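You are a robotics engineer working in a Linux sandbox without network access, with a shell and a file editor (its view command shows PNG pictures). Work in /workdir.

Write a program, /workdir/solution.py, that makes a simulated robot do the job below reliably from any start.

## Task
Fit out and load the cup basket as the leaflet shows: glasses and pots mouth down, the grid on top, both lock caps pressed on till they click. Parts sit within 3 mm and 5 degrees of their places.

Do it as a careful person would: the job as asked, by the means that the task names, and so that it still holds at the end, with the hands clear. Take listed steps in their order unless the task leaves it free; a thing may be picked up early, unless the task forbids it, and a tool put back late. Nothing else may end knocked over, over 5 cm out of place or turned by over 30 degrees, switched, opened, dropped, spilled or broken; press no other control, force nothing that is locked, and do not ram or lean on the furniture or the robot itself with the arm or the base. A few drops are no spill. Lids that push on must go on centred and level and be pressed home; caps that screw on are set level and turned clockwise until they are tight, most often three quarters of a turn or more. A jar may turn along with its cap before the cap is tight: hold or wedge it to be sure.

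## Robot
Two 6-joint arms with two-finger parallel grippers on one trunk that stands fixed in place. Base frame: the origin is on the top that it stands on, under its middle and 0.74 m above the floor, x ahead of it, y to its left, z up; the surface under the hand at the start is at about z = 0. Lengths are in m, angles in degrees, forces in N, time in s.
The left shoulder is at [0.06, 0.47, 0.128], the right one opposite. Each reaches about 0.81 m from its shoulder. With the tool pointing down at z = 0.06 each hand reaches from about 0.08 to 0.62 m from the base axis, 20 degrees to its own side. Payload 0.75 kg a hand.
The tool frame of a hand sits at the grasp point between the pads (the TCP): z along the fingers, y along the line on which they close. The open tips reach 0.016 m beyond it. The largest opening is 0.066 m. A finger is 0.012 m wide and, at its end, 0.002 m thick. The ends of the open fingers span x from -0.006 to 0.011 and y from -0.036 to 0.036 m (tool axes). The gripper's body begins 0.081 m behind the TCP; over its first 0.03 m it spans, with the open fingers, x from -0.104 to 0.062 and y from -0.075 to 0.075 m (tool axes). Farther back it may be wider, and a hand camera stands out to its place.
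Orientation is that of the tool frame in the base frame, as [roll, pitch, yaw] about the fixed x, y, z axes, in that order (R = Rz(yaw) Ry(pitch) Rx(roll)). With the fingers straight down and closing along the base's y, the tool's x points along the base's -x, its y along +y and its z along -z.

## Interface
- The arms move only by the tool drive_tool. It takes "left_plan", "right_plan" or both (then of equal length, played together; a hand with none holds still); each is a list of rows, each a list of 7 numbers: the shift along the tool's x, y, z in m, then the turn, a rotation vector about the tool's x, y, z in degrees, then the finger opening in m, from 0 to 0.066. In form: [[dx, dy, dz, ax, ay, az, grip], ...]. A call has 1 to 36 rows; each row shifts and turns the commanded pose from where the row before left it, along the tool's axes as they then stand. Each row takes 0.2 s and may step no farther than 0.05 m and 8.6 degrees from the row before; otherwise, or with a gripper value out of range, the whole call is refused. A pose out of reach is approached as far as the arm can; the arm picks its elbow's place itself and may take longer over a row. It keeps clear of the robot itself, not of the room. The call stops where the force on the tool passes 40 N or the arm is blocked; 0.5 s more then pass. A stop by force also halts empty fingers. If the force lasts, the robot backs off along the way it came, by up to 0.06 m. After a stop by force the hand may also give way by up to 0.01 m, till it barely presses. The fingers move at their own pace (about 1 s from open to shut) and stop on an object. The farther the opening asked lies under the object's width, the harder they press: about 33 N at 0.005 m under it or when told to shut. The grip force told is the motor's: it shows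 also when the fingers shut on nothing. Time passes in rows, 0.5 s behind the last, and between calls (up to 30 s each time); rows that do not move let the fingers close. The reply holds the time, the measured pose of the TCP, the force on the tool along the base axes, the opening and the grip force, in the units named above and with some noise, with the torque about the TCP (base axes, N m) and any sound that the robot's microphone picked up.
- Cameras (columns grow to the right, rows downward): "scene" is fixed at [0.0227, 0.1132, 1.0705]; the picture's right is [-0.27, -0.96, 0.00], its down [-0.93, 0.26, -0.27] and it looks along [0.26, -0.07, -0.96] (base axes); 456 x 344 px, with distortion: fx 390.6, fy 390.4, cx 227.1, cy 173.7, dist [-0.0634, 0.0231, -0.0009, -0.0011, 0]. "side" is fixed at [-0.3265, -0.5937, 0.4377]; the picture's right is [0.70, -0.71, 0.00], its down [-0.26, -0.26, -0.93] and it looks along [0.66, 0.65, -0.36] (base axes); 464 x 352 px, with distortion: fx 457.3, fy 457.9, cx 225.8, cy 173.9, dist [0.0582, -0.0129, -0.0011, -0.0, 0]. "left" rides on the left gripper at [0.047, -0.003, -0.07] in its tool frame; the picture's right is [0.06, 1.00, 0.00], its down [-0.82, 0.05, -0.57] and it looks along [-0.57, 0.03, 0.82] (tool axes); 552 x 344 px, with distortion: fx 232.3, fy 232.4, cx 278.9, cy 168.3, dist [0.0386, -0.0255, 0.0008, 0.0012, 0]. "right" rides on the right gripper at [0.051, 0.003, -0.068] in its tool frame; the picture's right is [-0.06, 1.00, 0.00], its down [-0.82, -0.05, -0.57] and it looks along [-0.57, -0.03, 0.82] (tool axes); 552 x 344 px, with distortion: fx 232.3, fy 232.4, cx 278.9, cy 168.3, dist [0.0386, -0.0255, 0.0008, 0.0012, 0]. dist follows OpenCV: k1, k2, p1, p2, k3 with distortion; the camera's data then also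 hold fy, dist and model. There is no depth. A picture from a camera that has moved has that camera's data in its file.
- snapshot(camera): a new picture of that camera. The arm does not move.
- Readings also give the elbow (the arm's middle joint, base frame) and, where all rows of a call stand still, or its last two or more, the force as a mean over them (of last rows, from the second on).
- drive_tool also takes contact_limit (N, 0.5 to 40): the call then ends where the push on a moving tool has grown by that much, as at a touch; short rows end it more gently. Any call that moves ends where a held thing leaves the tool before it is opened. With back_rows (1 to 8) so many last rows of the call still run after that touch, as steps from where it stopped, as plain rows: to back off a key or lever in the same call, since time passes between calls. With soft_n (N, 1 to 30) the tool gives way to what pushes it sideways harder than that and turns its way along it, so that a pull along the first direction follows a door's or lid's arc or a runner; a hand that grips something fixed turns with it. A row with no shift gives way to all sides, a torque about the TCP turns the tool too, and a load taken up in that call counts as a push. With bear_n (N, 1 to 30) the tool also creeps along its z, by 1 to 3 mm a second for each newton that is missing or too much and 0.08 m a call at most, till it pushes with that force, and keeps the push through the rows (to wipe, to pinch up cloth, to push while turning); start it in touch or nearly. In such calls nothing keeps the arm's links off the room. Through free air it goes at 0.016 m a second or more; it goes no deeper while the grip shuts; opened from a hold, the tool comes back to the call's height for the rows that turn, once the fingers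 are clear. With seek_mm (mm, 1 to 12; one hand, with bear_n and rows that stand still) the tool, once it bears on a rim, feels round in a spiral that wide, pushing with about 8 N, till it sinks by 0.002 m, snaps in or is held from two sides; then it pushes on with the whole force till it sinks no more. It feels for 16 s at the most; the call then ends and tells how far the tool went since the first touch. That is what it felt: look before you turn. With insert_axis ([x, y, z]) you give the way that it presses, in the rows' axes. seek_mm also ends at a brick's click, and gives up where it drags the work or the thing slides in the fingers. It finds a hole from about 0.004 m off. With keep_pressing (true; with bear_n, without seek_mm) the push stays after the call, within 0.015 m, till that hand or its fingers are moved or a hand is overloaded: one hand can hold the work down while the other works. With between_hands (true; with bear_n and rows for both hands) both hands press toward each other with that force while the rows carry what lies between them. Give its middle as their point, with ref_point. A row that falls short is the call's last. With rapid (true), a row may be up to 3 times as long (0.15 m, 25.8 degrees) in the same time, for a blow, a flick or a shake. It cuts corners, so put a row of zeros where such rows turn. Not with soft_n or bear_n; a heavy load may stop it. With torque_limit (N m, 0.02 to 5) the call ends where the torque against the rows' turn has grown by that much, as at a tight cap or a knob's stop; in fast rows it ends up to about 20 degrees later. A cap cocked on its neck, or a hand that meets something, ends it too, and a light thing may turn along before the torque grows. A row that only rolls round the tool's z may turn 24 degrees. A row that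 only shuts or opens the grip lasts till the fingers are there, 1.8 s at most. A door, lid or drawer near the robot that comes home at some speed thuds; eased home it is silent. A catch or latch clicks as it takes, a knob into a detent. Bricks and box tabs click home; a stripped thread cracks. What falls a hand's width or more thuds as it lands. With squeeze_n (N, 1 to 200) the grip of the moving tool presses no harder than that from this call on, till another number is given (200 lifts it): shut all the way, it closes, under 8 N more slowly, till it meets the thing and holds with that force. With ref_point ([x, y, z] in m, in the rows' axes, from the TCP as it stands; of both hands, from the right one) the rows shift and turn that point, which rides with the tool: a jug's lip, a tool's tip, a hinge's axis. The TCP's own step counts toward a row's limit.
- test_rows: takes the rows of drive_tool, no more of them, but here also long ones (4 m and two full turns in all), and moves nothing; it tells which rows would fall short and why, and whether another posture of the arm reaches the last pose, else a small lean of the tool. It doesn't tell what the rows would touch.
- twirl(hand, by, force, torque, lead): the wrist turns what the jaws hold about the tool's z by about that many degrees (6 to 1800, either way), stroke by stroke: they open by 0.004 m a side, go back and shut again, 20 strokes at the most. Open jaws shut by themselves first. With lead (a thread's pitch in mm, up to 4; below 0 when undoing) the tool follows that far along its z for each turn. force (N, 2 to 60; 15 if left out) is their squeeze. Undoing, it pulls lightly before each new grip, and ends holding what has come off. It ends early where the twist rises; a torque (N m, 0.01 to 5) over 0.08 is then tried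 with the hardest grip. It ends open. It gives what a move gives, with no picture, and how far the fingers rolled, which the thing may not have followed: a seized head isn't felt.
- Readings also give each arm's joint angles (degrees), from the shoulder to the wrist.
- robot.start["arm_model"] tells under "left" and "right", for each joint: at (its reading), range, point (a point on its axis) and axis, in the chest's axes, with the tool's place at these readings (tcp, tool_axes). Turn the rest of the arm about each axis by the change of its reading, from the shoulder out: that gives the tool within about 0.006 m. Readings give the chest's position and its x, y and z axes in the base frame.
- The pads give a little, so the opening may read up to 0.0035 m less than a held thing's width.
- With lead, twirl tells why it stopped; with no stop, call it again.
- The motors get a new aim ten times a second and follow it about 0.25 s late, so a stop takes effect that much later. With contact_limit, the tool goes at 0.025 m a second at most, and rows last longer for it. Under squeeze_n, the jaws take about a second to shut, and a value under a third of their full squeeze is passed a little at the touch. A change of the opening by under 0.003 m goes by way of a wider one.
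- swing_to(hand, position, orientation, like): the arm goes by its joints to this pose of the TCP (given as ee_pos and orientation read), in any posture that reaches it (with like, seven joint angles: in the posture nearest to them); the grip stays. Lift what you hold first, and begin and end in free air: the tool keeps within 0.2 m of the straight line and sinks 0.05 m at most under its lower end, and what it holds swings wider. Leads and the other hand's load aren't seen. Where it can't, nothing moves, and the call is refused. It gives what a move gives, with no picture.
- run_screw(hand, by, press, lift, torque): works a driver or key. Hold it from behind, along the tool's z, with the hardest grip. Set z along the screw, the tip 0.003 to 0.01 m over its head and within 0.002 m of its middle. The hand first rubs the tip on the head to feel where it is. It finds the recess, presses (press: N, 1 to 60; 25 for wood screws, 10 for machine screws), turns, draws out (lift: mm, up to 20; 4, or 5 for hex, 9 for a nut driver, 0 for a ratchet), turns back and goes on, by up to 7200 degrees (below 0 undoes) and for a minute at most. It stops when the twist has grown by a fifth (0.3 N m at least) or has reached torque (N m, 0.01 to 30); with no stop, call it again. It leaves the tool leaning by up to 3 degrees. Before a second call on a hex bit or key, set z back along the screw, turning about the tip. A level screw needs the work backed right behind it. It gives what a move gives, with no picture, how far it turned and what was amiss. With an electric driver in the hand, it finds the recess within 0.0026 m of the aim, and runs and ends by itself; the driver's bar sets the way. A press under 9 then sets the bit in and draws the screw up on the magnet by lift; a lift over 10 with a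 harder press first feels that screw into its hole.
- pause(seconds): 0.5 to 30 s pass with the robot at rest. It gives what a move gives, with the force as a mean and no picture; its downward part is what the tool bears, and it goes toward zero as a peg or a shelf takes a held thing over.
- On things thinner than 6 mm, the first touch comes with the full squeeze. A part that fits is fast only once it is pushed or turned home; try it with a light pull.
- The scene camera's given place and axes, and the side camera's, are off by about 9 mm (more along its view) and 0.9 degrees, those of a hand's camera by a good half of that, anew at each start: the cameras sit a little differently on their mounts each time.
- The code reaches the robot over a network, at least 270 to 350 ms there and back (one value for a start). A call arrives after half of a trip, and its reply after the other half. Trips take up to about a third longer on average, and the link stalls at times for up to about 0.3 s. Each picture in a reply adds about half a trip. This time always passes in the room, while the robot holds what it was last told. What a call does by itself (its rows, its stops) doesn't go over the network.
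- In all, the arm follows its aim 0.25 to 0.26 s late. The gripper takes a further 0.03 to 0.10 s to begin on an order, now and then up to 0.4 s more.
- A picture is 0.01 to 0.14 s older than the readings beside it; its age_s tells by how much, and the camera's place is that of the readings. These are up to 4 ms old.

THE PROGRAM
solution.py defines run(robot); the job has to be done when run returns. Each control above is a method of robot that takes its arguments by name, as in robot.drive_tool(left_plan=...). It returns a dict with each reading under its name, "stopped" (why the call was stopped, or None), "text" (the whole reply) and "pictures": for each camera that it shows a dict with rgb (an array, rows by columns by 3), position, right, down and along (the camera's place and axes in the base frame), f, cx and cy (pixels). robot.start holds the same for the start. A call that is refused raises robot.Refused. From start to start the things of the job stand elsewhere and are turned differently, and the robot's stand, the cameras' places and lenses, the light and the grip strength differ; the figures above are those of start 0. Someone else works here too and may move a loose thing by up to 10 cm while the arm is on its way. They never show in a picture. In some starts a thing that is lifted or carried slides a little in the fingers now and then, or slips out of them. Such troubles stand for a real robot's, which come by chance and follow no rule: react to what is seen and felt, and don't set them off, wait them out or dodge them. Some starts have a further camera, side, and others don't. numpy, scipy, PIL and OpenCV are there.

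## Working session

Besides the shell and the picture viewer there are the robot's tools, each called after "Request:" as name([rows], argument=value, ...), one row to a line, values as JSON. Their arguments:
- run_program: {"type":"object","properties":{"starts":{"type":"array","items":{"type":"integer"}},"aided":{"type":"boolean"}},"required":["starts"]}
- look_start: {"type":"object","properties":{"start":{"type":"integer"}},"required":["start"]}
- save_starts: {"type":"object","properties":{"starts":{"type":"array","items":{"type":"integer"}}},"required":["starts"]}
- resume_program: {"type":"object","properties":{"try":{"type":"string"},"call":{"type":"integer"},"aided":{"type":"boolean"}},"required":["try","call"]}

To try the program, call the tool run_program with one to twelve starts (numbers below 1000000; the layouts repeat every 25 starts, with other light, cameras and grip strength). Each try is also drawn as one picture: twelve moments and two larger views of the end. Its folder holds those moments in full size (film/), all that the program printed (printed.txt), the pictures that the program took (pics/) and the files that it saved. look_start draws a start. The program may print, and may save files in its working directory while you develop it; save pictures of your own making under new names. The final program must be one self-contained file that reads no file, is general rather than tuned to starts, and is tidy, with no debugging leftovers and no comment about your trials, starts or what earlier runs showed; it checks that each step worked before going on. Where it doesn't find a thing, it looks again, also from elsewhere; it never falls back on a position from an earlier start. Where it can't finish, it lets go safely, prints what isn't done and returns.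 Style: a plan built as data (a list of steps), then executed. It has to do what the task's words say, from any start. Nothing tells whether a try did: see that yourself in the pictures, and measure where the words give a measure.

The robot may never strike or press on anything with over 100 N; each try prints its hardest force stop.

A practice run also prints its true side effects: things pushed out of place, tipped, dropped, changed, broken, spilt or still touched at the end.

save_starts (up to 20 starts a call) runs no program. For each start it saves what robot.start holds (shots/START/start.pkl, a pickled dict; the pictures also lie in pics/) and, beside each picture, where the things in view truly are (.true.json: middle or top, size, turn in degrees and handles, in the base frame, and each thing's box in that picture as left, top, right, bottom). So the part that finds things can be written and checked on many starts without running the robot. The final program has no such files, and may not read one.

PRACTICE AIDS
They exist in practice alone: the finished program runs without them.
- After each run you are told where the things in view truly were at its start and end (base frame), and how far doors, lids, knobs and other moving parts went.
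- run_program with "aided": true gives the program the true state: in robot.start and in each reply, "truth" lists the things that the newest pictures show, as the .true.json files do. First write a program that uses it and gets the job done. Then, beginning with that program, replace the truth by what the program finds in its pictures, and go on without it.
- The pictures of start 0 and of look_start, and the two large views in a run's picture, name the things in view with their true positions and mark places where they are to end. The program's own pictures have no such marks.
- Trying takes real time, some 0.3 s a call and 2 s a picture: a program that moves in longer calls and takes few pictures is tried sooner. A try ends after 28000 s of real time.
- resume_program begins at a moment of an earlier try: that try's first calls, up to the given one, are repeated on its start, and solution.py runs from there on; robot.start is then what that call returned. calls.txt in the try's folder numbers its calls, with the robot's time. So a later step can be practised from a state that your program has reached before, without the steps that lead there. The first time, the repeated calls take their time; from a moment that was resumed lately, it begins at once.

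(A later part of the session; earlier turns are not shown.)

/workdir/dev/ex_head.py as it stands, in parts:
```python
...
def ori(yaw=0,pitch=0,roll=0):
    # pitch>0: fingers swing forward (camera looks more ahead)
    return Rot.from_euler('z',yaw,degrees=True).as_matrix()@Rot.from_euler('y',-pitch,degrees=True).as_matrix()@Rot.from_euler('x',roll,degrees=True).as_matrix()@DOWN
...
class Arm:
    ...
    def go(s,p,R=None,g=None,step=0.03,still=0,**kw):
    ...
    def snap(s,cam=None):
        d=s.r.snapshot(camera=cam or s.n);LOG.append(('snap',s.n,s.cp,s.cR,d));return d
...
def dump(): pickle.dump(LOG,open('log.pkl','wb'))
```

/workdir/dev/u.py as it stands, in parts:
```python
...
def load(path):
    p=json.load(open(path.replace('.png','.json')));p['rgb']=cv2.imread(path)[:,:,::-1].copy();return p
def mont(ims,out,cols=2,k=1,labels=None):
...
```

View /workdir/v/a.png

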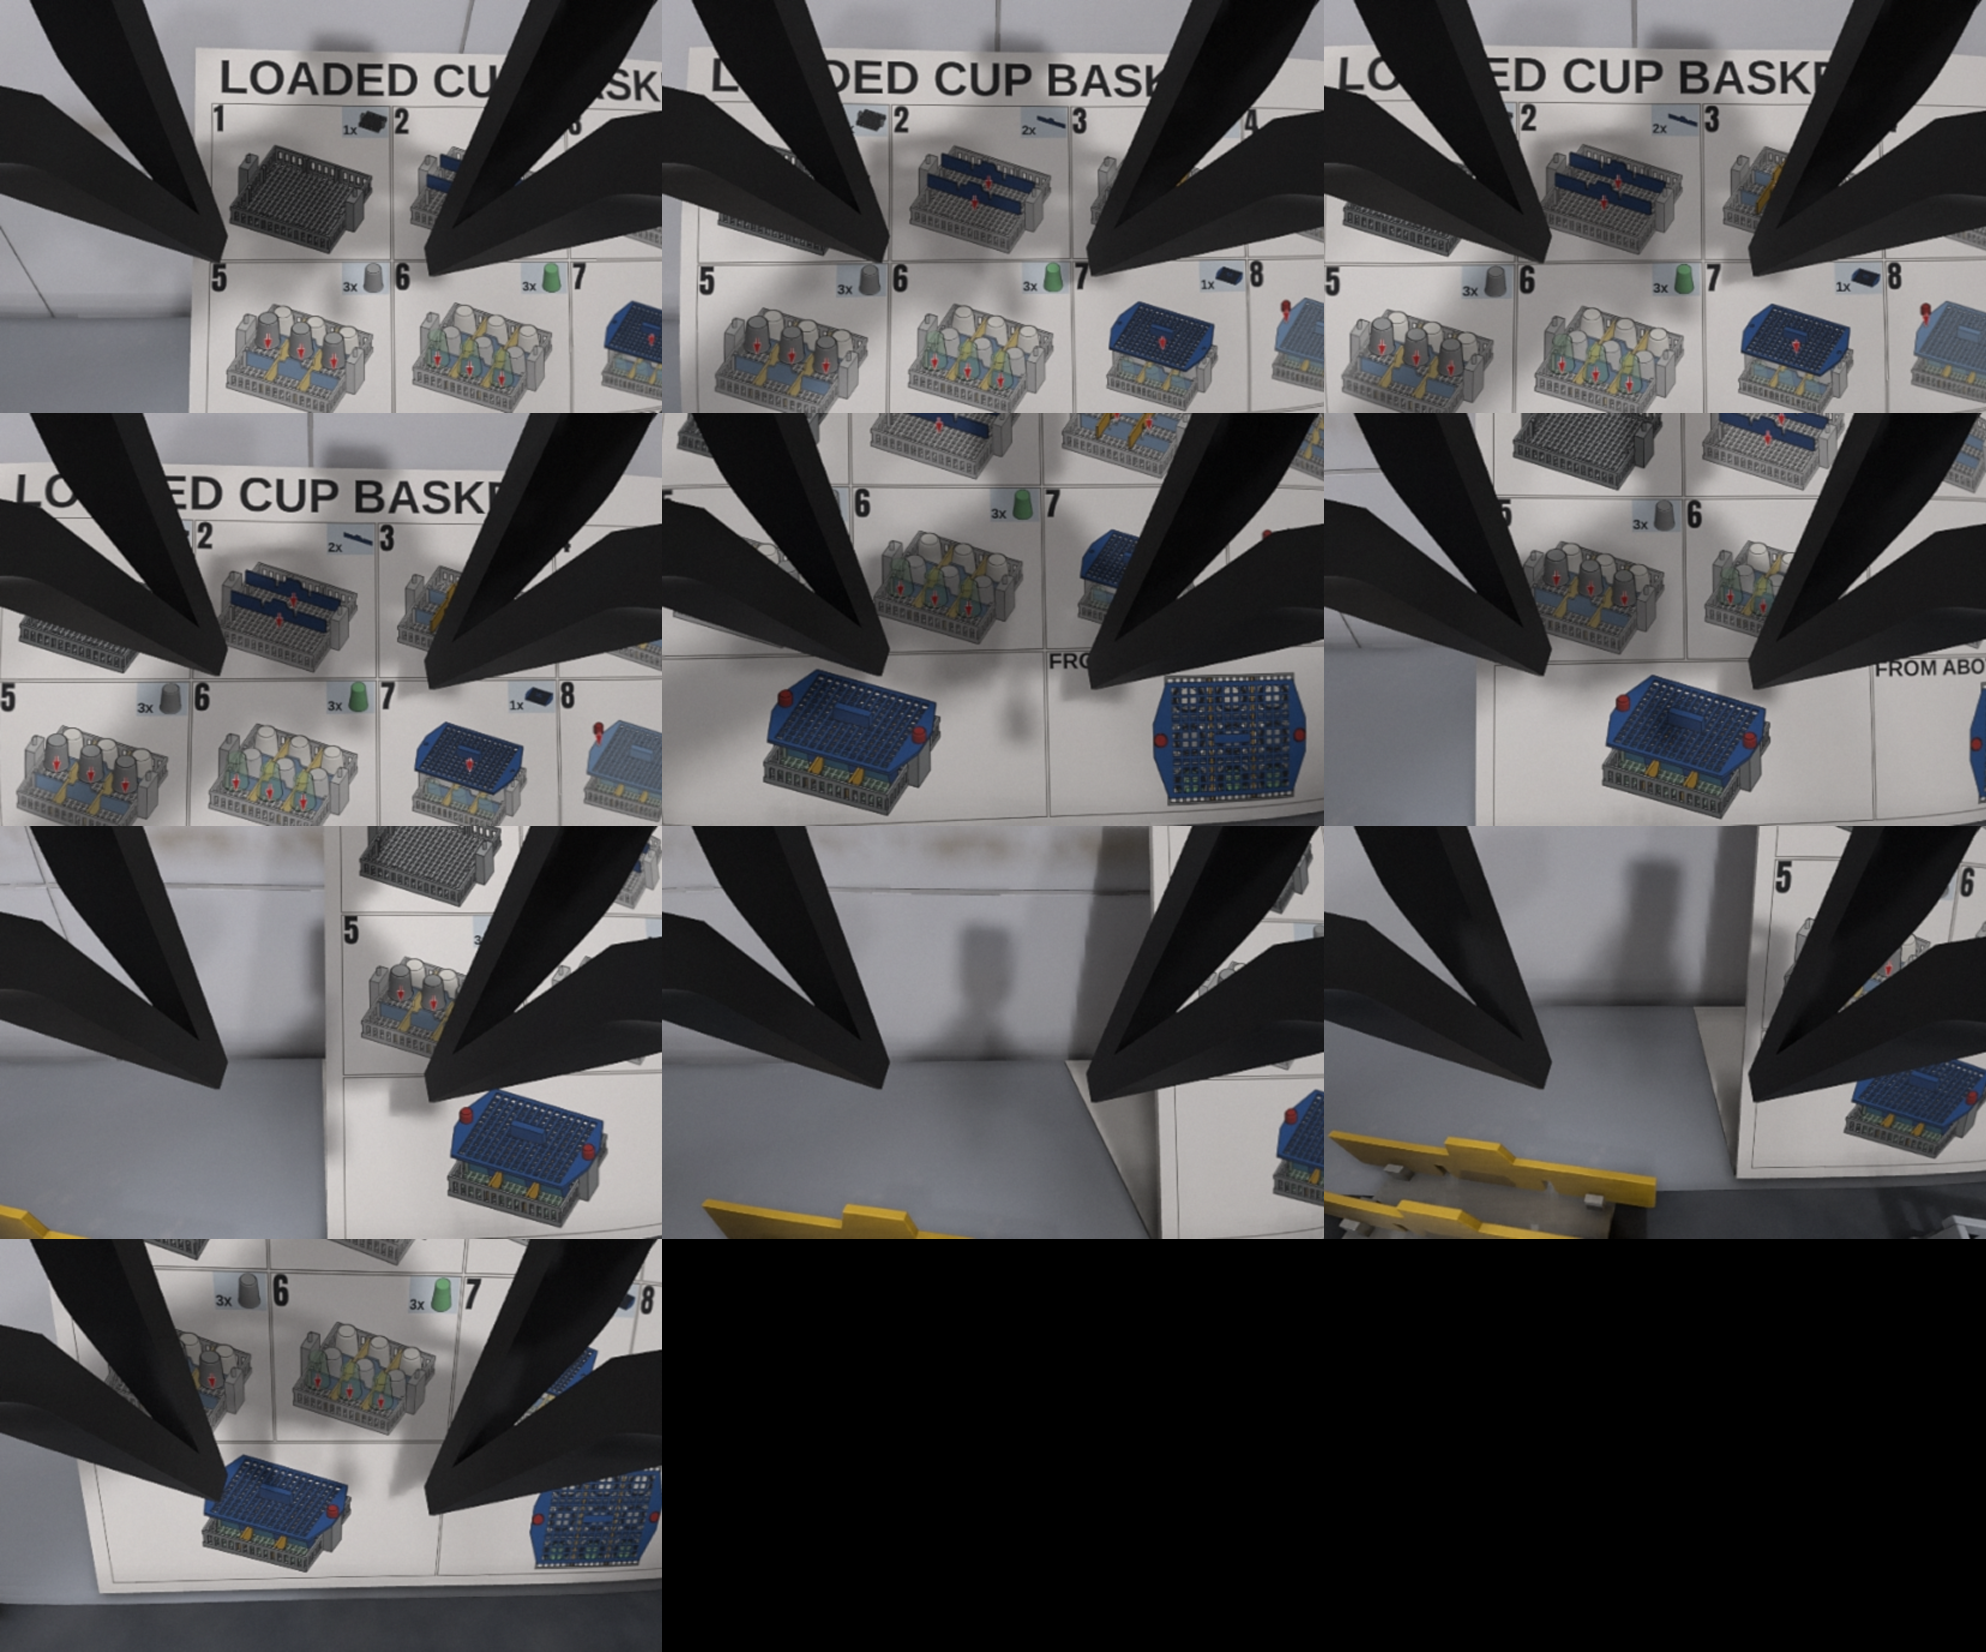

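```bash
cd /workdir; cat >> dev/ex_head.py <<'E'
SH={'left':np.array([0.06,0.47,0.128]),'right':np.array([0.06,-0.47,0.128])}
def reach(n,p,R): return np.linalg.norm(np.array(p)-R[:,2]*0.2-SH[n])
def view(A,target,dist,yaw,pitch,roll=0,off=0):
    # camera looks at target; off = degrees the target lies toward the picture's top (free of fingers)
    R=ori(yaw,pitch,roll);a=np.radians(35-off)
    d=R@np.array([-np.sin(a),0,np.cos(a)])
    p=np.array(target)-d*dist-R@np.array([0.049,0,-0.069])
    if reach(A.n,p,R)>0.598: print('skip',target,dist,yaw,pitch,reach(A.n,p,R));return
    A.go(p,R);A.snap()
E
cat dev/ex_head.py > solution.py; cat >> solution.py <<'E'
def run(robot):
    L=Arm(robot,'left');Rr=Arm(robot,'right')
    L.go([0.3,0.3,0.25],ori(-30))
    nrm=np.array([-0.863,0,0.505]);up=np.array([0.505,0,0.863])
    L.go([0.25,0.55,0.25],ori(20));Rr.go([0.28,-0.5,0.25]);L.snap('scene');L.snap('side')
    for h,y in ((0.22,-0.16),(0.21,-0.07),(0.13,-0.16),(0.13,-0.07),(0.05,-0.1)):
        view(Rr,np.array([0.52,y,0.01])+up*h,0.17 if h>0.1 else 0.22,10,25 if h>0.1 else 5)
    Rr.go([0.33,-0.2,0.22],ori(45))
    B=np.array([0.384,0.018,0.01])
    for yaw,pitch,dist,off in ((55,20,0.24,20),(30,20,0.24,20),(80,25,0.24,20),(55,40,0.24,20)):
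        view(Rr,B,dist,yaw,pitch,0,off)
    for t in ((0.229,-0.075,0.03),(0.244,-0.225,0.03),(0.367,-0.271,0.03),(0.232,-0.294,0.01)):
        view(Rr,t,0.18,60,0,0,20)
    view(Rr,(0.395,-0.191,0.03),0.18,40,35,0,25)
    Rr.go([0.3,-0.3,0.25],ori(30));Rr.go([0.28,-0.5,0.25],ori(0))
    L.go([0.3,0.3,0.25],ori(-30))
    for t in ((0.257,0.328,0.01),):
        view(L,t,0.22,-35,0,0,25);view(L,t,0.14,-90,0,0,20);view(L,t,0.14,0,0,0,20);view(L,(0.37,0.322,0),0.12,-20,0,0,20)
    t=(0.5,0.3,0.03)
    L.go([0.4,0.3,0.15],ori(-20))
    for yaw,pitch,dist,off in ((-15,0,0.2,25),(-15,20,0.18,20),(-15,45,0.18,20),(-60,0,0.17,20),(-105,0,0.17,20),(30,0,0.17,20),(75,0,0.17,20)):
        view(L,t,dist,yaw,pitch,0,off)
    L.go([0.33,0.2,0.2],ori(-50))
    for yaw,pitch,dist,off in ((-55,10,0.24,20),(-30,10,0.24,20),(-87,10,0.24,20),(-55,35,0.24,20),(3,0,0.2,20),(3,35,0.22,20),(-87,35,0.24,20)):
        view(L,B,dist,yaw,pitch,0,off)
    L.go([0.33,0.2,0.2],ori(-50))
    dump()
E
```

```text
(no output)
```

Request:
run_program(starts=[10], aided=true)

```text
start 10: the program ran to its end; ended at 109 s after 74 calls; force stops 0; side effects: none; picture: runs/004_start10/film.png
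truly, at the start (base frame, m): cup basket middle [0.384, 0.018, 0.048], turned 93.0 degrees; long divider middle [0.462, 0.312, 0.03], turned -105.0 degrees; cross divider middle [0.52, 0.296, 0.03], turned -105.0 degrees; long divider middle [0.491, 0.304, 0.03], turned -105.0 degrees; cross divider middle [0.549, 0.288, 0.03], turned -105.0 degrees; shot glass middle [0.229, -0.075, 0.033], turned 57.0 degrees; shot glass middle [0.38, -0.351, 0.033], turned 88.0 degrees; shot glass middle [0.478, -0.257, 0.033], turned 90.0 degrees; sauce pot middle [0.244, -0.225, 0.03], turned 68.0 degrees; sauce pot middle [0.395, -0.191, 0.03], turned 85.0 degrees; sauce pot middle [0.488, -0.343, 0.03], turned 57.0 degrees; cream pot middle [0.266, -0.368, 0.031], turned 63.0 degrees; cream pot middle [0.367, -0.271, 0.031], turned 99.0 degrees; cream pot middle [0.468, -0.164, 0.031], turned 116.0 degrees; cover grid middle [0.257, 0.328, 0.017], turned -3.0 degrees; lock cap middle [0.232, -0.294, 0.011], turned -75.0 degrees
truly, at the end (base frame, m): cup basket middle [0.384, 0.018, 0.048], turned 93.0 degrees; long divider middle [0.462, 0.312, 0.03], turned -105.0 degrees; cross divider middle [0.52, 0.296, 0.03], turned -105.0 degrees; long divider middle [0.491, 0.304, 0.03], turned -105.0 degrees; cross divider middle [0.549, 0.288, 0.03], turned -105.0 degrees; shot glass middle [0.229, -0.075, 0.033], turned 57.0 degrees; shot glass middle [0.38, -0.351, 0.033], turned 88.0 degrees; shot glass middle [0.478, -0.257, 0.033], turned 90.0 degrees; sauce pot middle [0.244, -0.225, 0.03], turned 68.0 degrees; sauce pot middle [0.395, -0.191, 0.03], turned 85.0 degrees; sauce pot middle [0.488, -0.343, 0.03], turned 57.0 degrees; cream pot middle [0.266, -0.368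, 0.031], turned 63.0 degrees; cream pot middle [0.367, -0.271, 0.031], turned 99.0 degrees; cream pot middle [0.468, -0.164, 0.031], turned 116.0 degrees; cover grid middle [0.257, 0.328, 0.017], turned -3.0 degrees; lock cap middle [0.232, -0.294, 0.011], turned -75.0 degrees
eg [-0.68  0.18 -0.2 ] F [-5.1, 2.5, -1.6] M [-0.06, -0.07, -0.01] g 0.0659 0.1 None [] 0.6
left t 65.6 cmd [0.4675 0.3087 0.1294] err mm [ 0.5546 -0.1962 -4.6676] deg [-0.38  1.14  0.17] F [4.2, -1.8, -0.1] M [-0.01, 0.09, -0.04] g 0.0659 0.1 None [] 0.6
left t 67.8 cmd [0.43   0.3188 0.1059] err mm [ 1.1774  1.1496 -2.0579] deg [-0.45  0.53  0.54] F [2.7, -2.1, -0.7] M [0.11, 0.08, 0.08] g 0.0659 0.0 None [] 0.8
left t 71.1 cmd [0.5025 0.2957 0.1252] err mm [-1.8004  0.5308 -0.3074] deg [-0.84 -0.14  0.3 ] F [-5.1, 2.4, -0.8] M [-0.07, -0.11, 0.01] g 0.0659 0.1 None [] 1.1
left t 73.8 cmd [0.4987 0.2952 0.1252] err mm [ 1.7943 -0.2696 -0.2074] deg [-0.8   0.11  0.2 ] F [1.6, -0.7, 1.0] M [-0.05, -0.05, 0.02] g 0.0659 0.0 None [] 0.8
left t 79.0 cmd [0.5043 0.3025 0.1252] err mm [-2.0308 -0.5004  0.0926] deg [-0.56  0.37 -0.4 ] F [-2.3, 0.8, -0.1] M [-0.07, -0.02, 0.02] g 0.0659 0.1 None [] 1.8
left t 81.7 cmd [0.5013 0.3048 0.1252] err mm [ 0.5057 -1.3304 -1.8074] deg [-0.67  0.6  -0.6 ] F [3.5, -0.7, 1.4] M [0.09, 0.08, -0.03] g 0.0659 0.1 None [] 0.8
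left t 86.6 cmd [0.33 0.2  0.2 ] err mm [ 0.8 -0.3 -3.1] deg [-0.03  0.5   0.3 ] F [3.5, -2.9, 0.5] M [-0.09, -0.08, 0.03] g 0.0659 0.1 None [] 1.6
left t 88.6 cmd [0.3604 0.0517 0.1681] err mm [-0.5738  5.2582  2.7291] deg [ 0.16  0.11 -0.1 ] F [-3.3, 5.0, -1.5] M [0.1, 0.0, -0.01] g 0.0659 0.1 None [] 0.9
left t 90.7 cmd [0.3483 0.0386 0.1681] err mm [-1.0275  2.4045  3.1291] deg [-0.07 -0.31 -0.28] F [-3.9, 5.2, -2.4] M [-0.14, -0.08, -0.02] g 0.0659 0.1 None [] 0.6
left t 93.8 cmd [0.3818 0.0591 0.1681] err mm [-1.1442  2.3654  2.9291] deg [-0.09 -0.1   0.22] F [-4.7, 5.2, -2.8] M [-0.04, -0.08, 0.0] g 0.0659 0.0 None [] 1.1
left t 96.3 cmd [0.3243 0.1033 0.1359] err mm [ 0.7296  1.3972 -3.0528] deg [0.4  0.48 0.09] F [3.1, -4.2, 0.4] M [0.03, 0.07, 0.01] g 0.0659 0.0 None [] 0.9
left t 99.6 cmd [0.3812 0.0179 0.1342] err mm [-0.44    0.6446  2.9148] deg [-0.28 -0.41 -0.4 ] F [-6.4, 6.3, -2.9] M [-0.03, -0.09, 0.0] g 0.0659 0.0 None [] 1.1
left t 101.9 cmd [0.2953 0.0134 0.123 ] err mm [-0.5072 -0.6518 -7.097 ] deg [0.72 0.44 0.21] F [1.7, -7.5, -0.3] M [0.09, 0.01, 0.06] g 0.0659 0.2 None [] 0.8
left t 105.8 cmd [0.3785 0.122  0.1359] err mm [-0.95    3.6073  2.3472] deg [-0.17 -0.5   0.15] F [-3.9, 2.3, -1.2] M [0.02, -0.14, 0.06] g 0.0659 0.1 None [] 1.3
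left t 108.7 cmd [0.33 0.2  0.2 ] err mm [ 0.5  1.6 -3.8] deg [-0.04  0.36  0.1 ] F [0.0, 0.8, -2.5] M [-0.1, -0.03, 0.0] g 0.0659 0.1 None [] 1.1
```

```bash
cd /workdir; grep skip runs/004_start10/printed.txt; python3 -c "
import sys;sys.path.insert(0,'dev')
from u import *
L=pickle.load(open('runs/004_start10/log.pkl','rb'))
ims=[list(l[4]['pictures'].values())[0]['rgb'][::-1,::-1] for l in L if l[0]=='snap']
print(len(ims))
mont(ims[2:14],'v/a.png',3,1.2,list(range(2,14)))
mont(ims[14:26],'v/b.png',3,1.2,list(range(14,26)))
mont(ims[26:],'v/c.png',3,1.2,list(range(26,40)))
"
```

```text
skip [ 0.626  -0.07    0.1912] 0.17 10 25 0.6243852599933757
33
```

View /workdir/v/a.png

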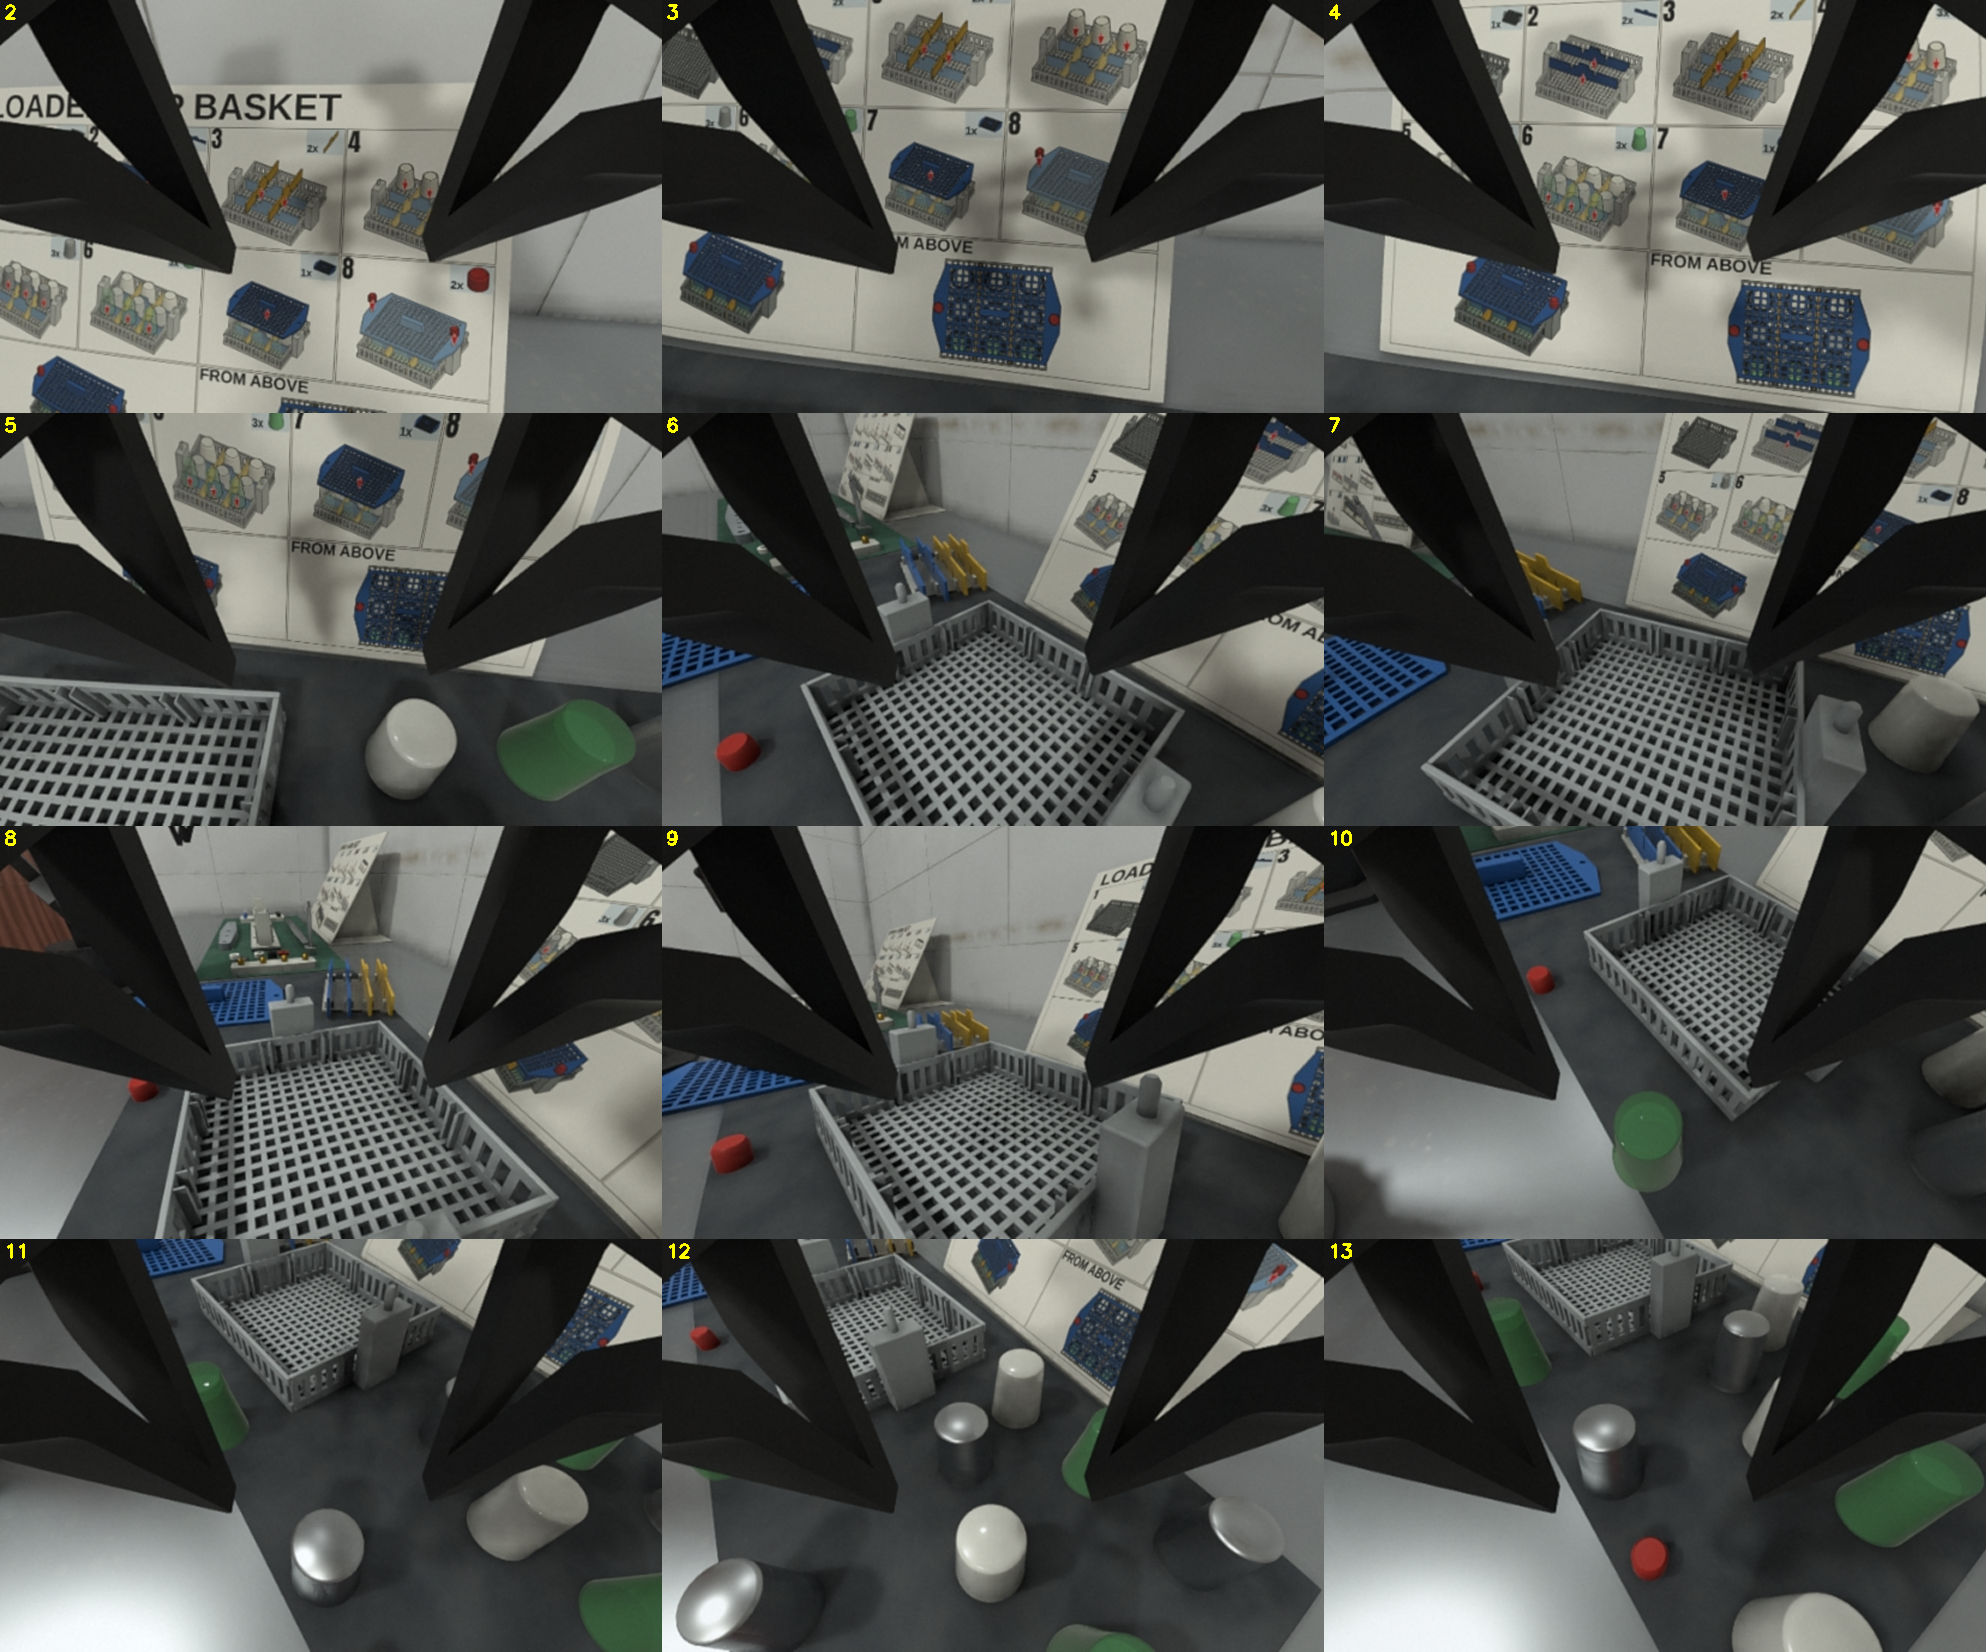

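View /workdir/v/b.png

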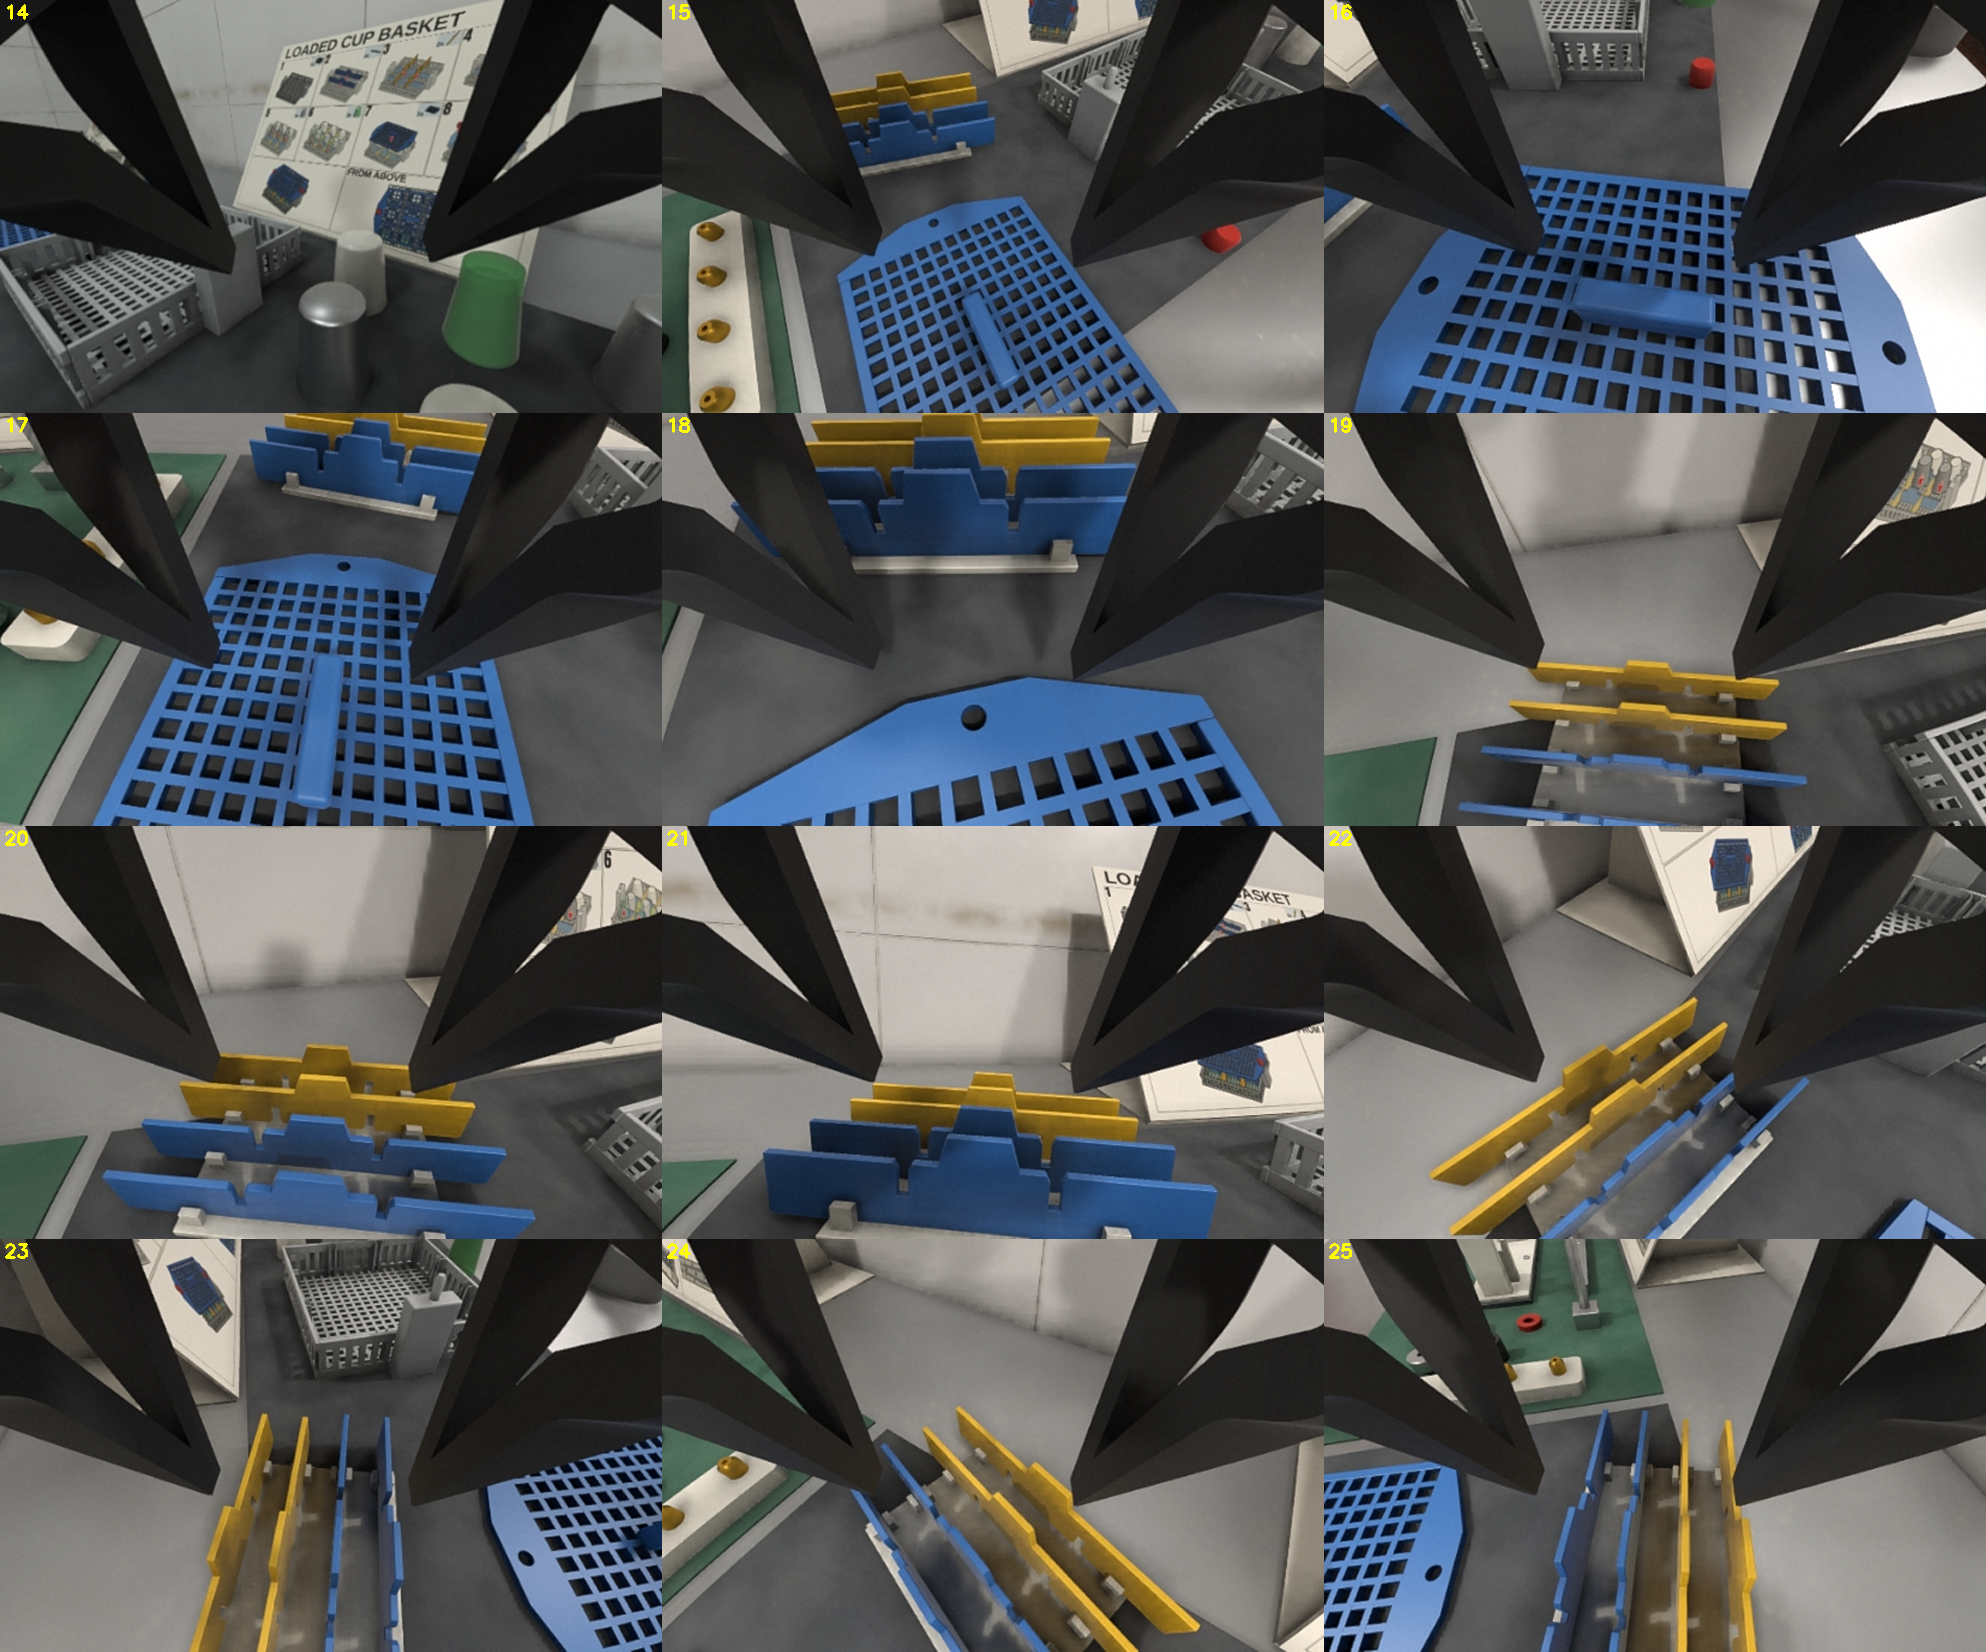

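View /workdir/v/c.png

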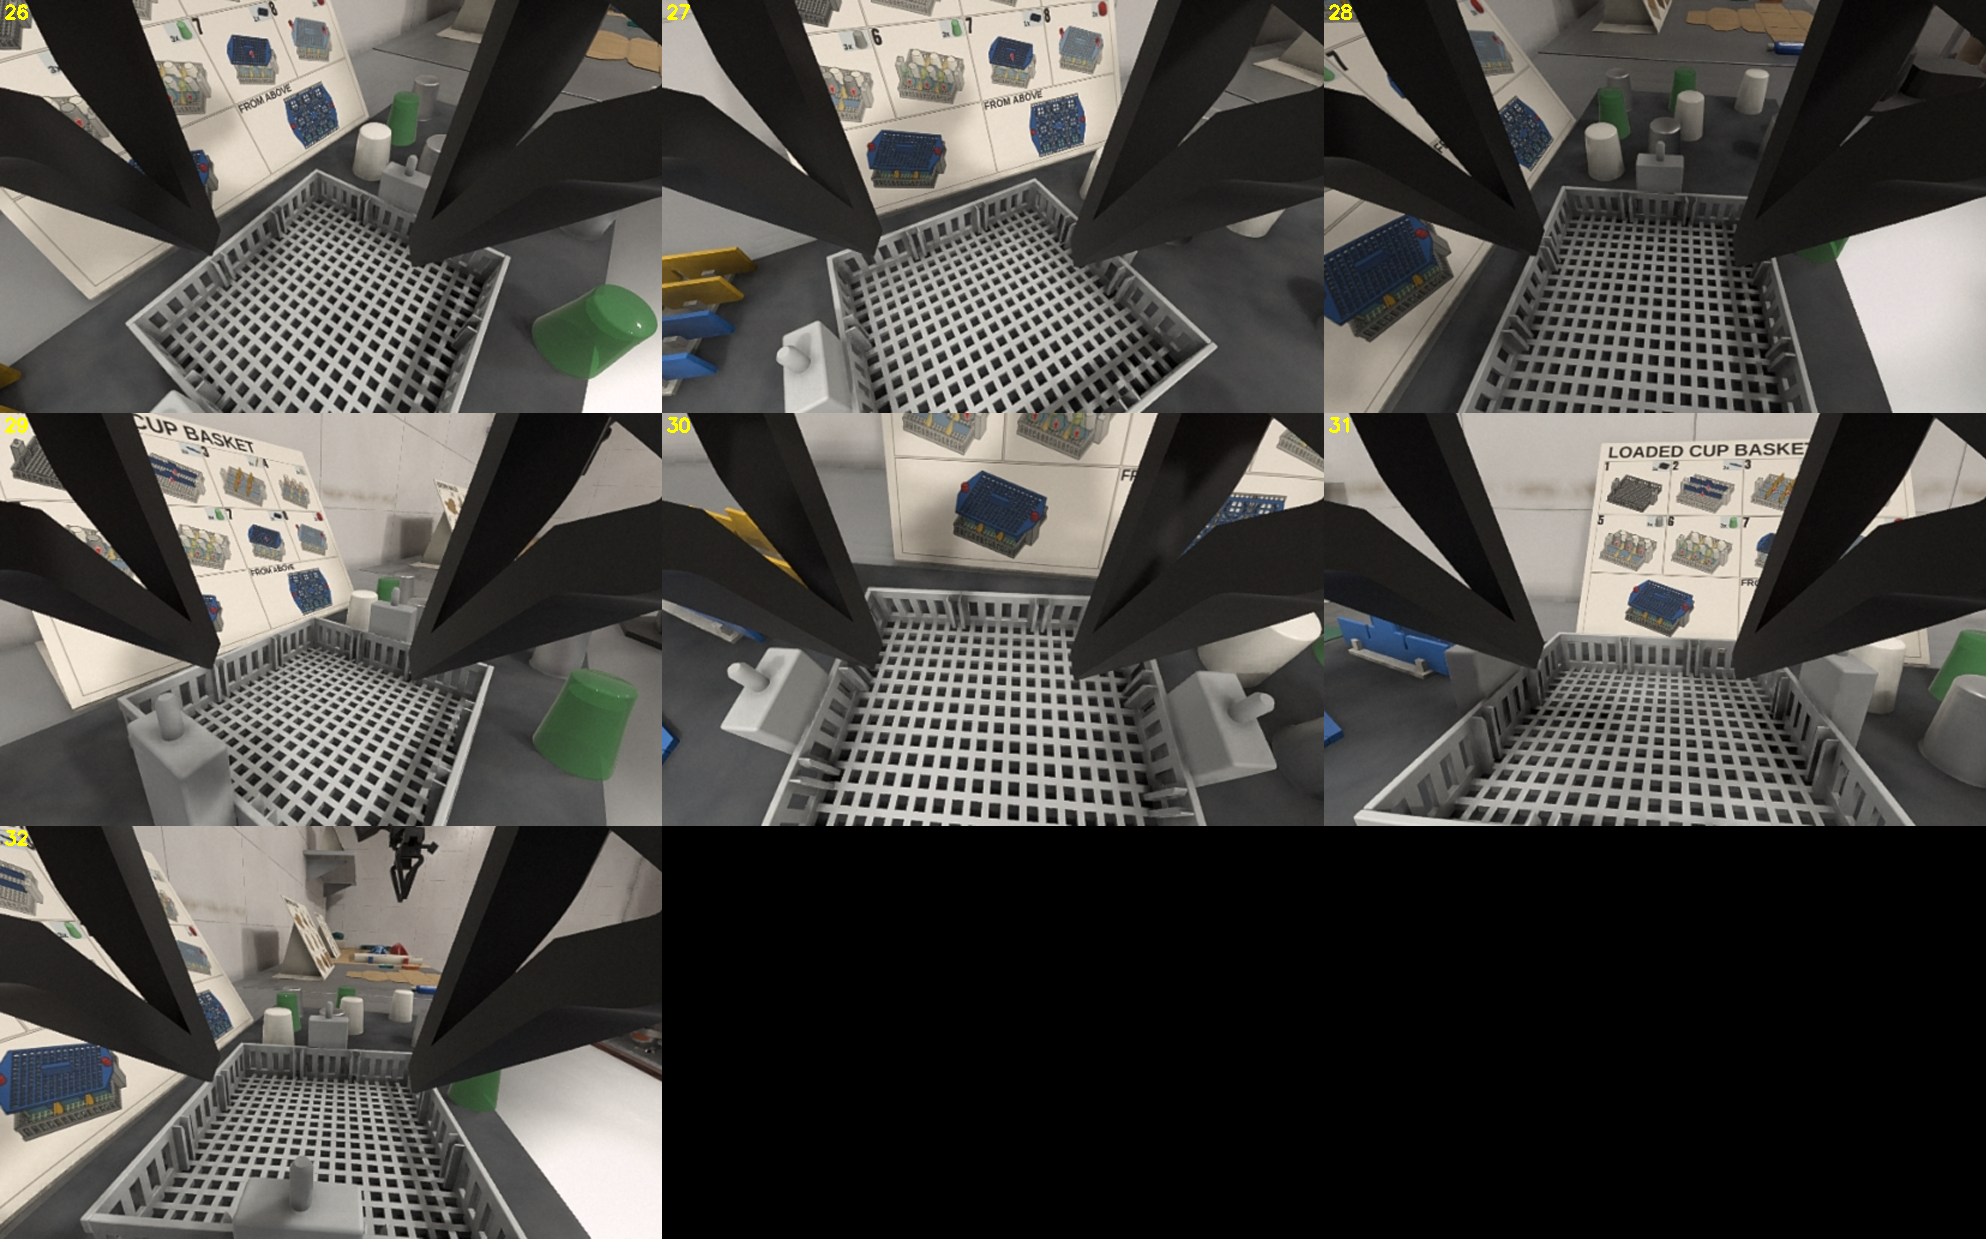

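```bash
cd /workdir; cat >> dev/u.py <<'E'
def snaps(run):
    L=pickle.load(open(f'runs/{run}/log.pkl','rb'));out=[];last=None
    for l in L:
        if l[0]=='go': last=l[4]
        else:
            c,p=list(l[4]['pictures'].items())[0];p=dict(p);p['cam']=c;p['read']=last;out.append(p)
    return out
def zoom(im,x0,y0,w,h,k,tick=10):
    c=cv2.resize(np.ascontiguousarray(im[y0:y0+h,x0:x0+w]),None,fx=k,fy=k,interpolation=cv2.INTER_CUBIC)
    for x in range(-(-x0//tick)*tick,x0+w,tick):
        X=int((x-x0+.5)*k);cv2.line(c,(X,0),(X,6),(255,0,0));
        if x%(2*tick)==0:cv2.putText(c,str(x),(X-12,18),0,0.4,(255,0,0))
    for y in range(-(-y0//tick)*tick,y0+h,tick):
        Y=int((y-y0+.5)*k);cv2.line(c,(0,Y),(6,Y),(255,0,0))
        if y%(2*tick)==0:cv2.putText(c,str(y),(8,Y+4),0,0.4,(255,0,0))
    return c
E
python3 -c "
import sys;sys.path.insert(0,'dev')
from u import *
S=snaps('004_start10');f=lambda i:S[i]['rgb'][::-1,::-1]
mont([zoom(f(30),40,134,480,210,4),np.hstack([zoom(f(31),380,250,100,94,6),zoom(f(5),20,210,120,94,6),zoom(f(32),200,250,100,94,6)])],'v/a.png',1)
"
```

```text
(no output)
```

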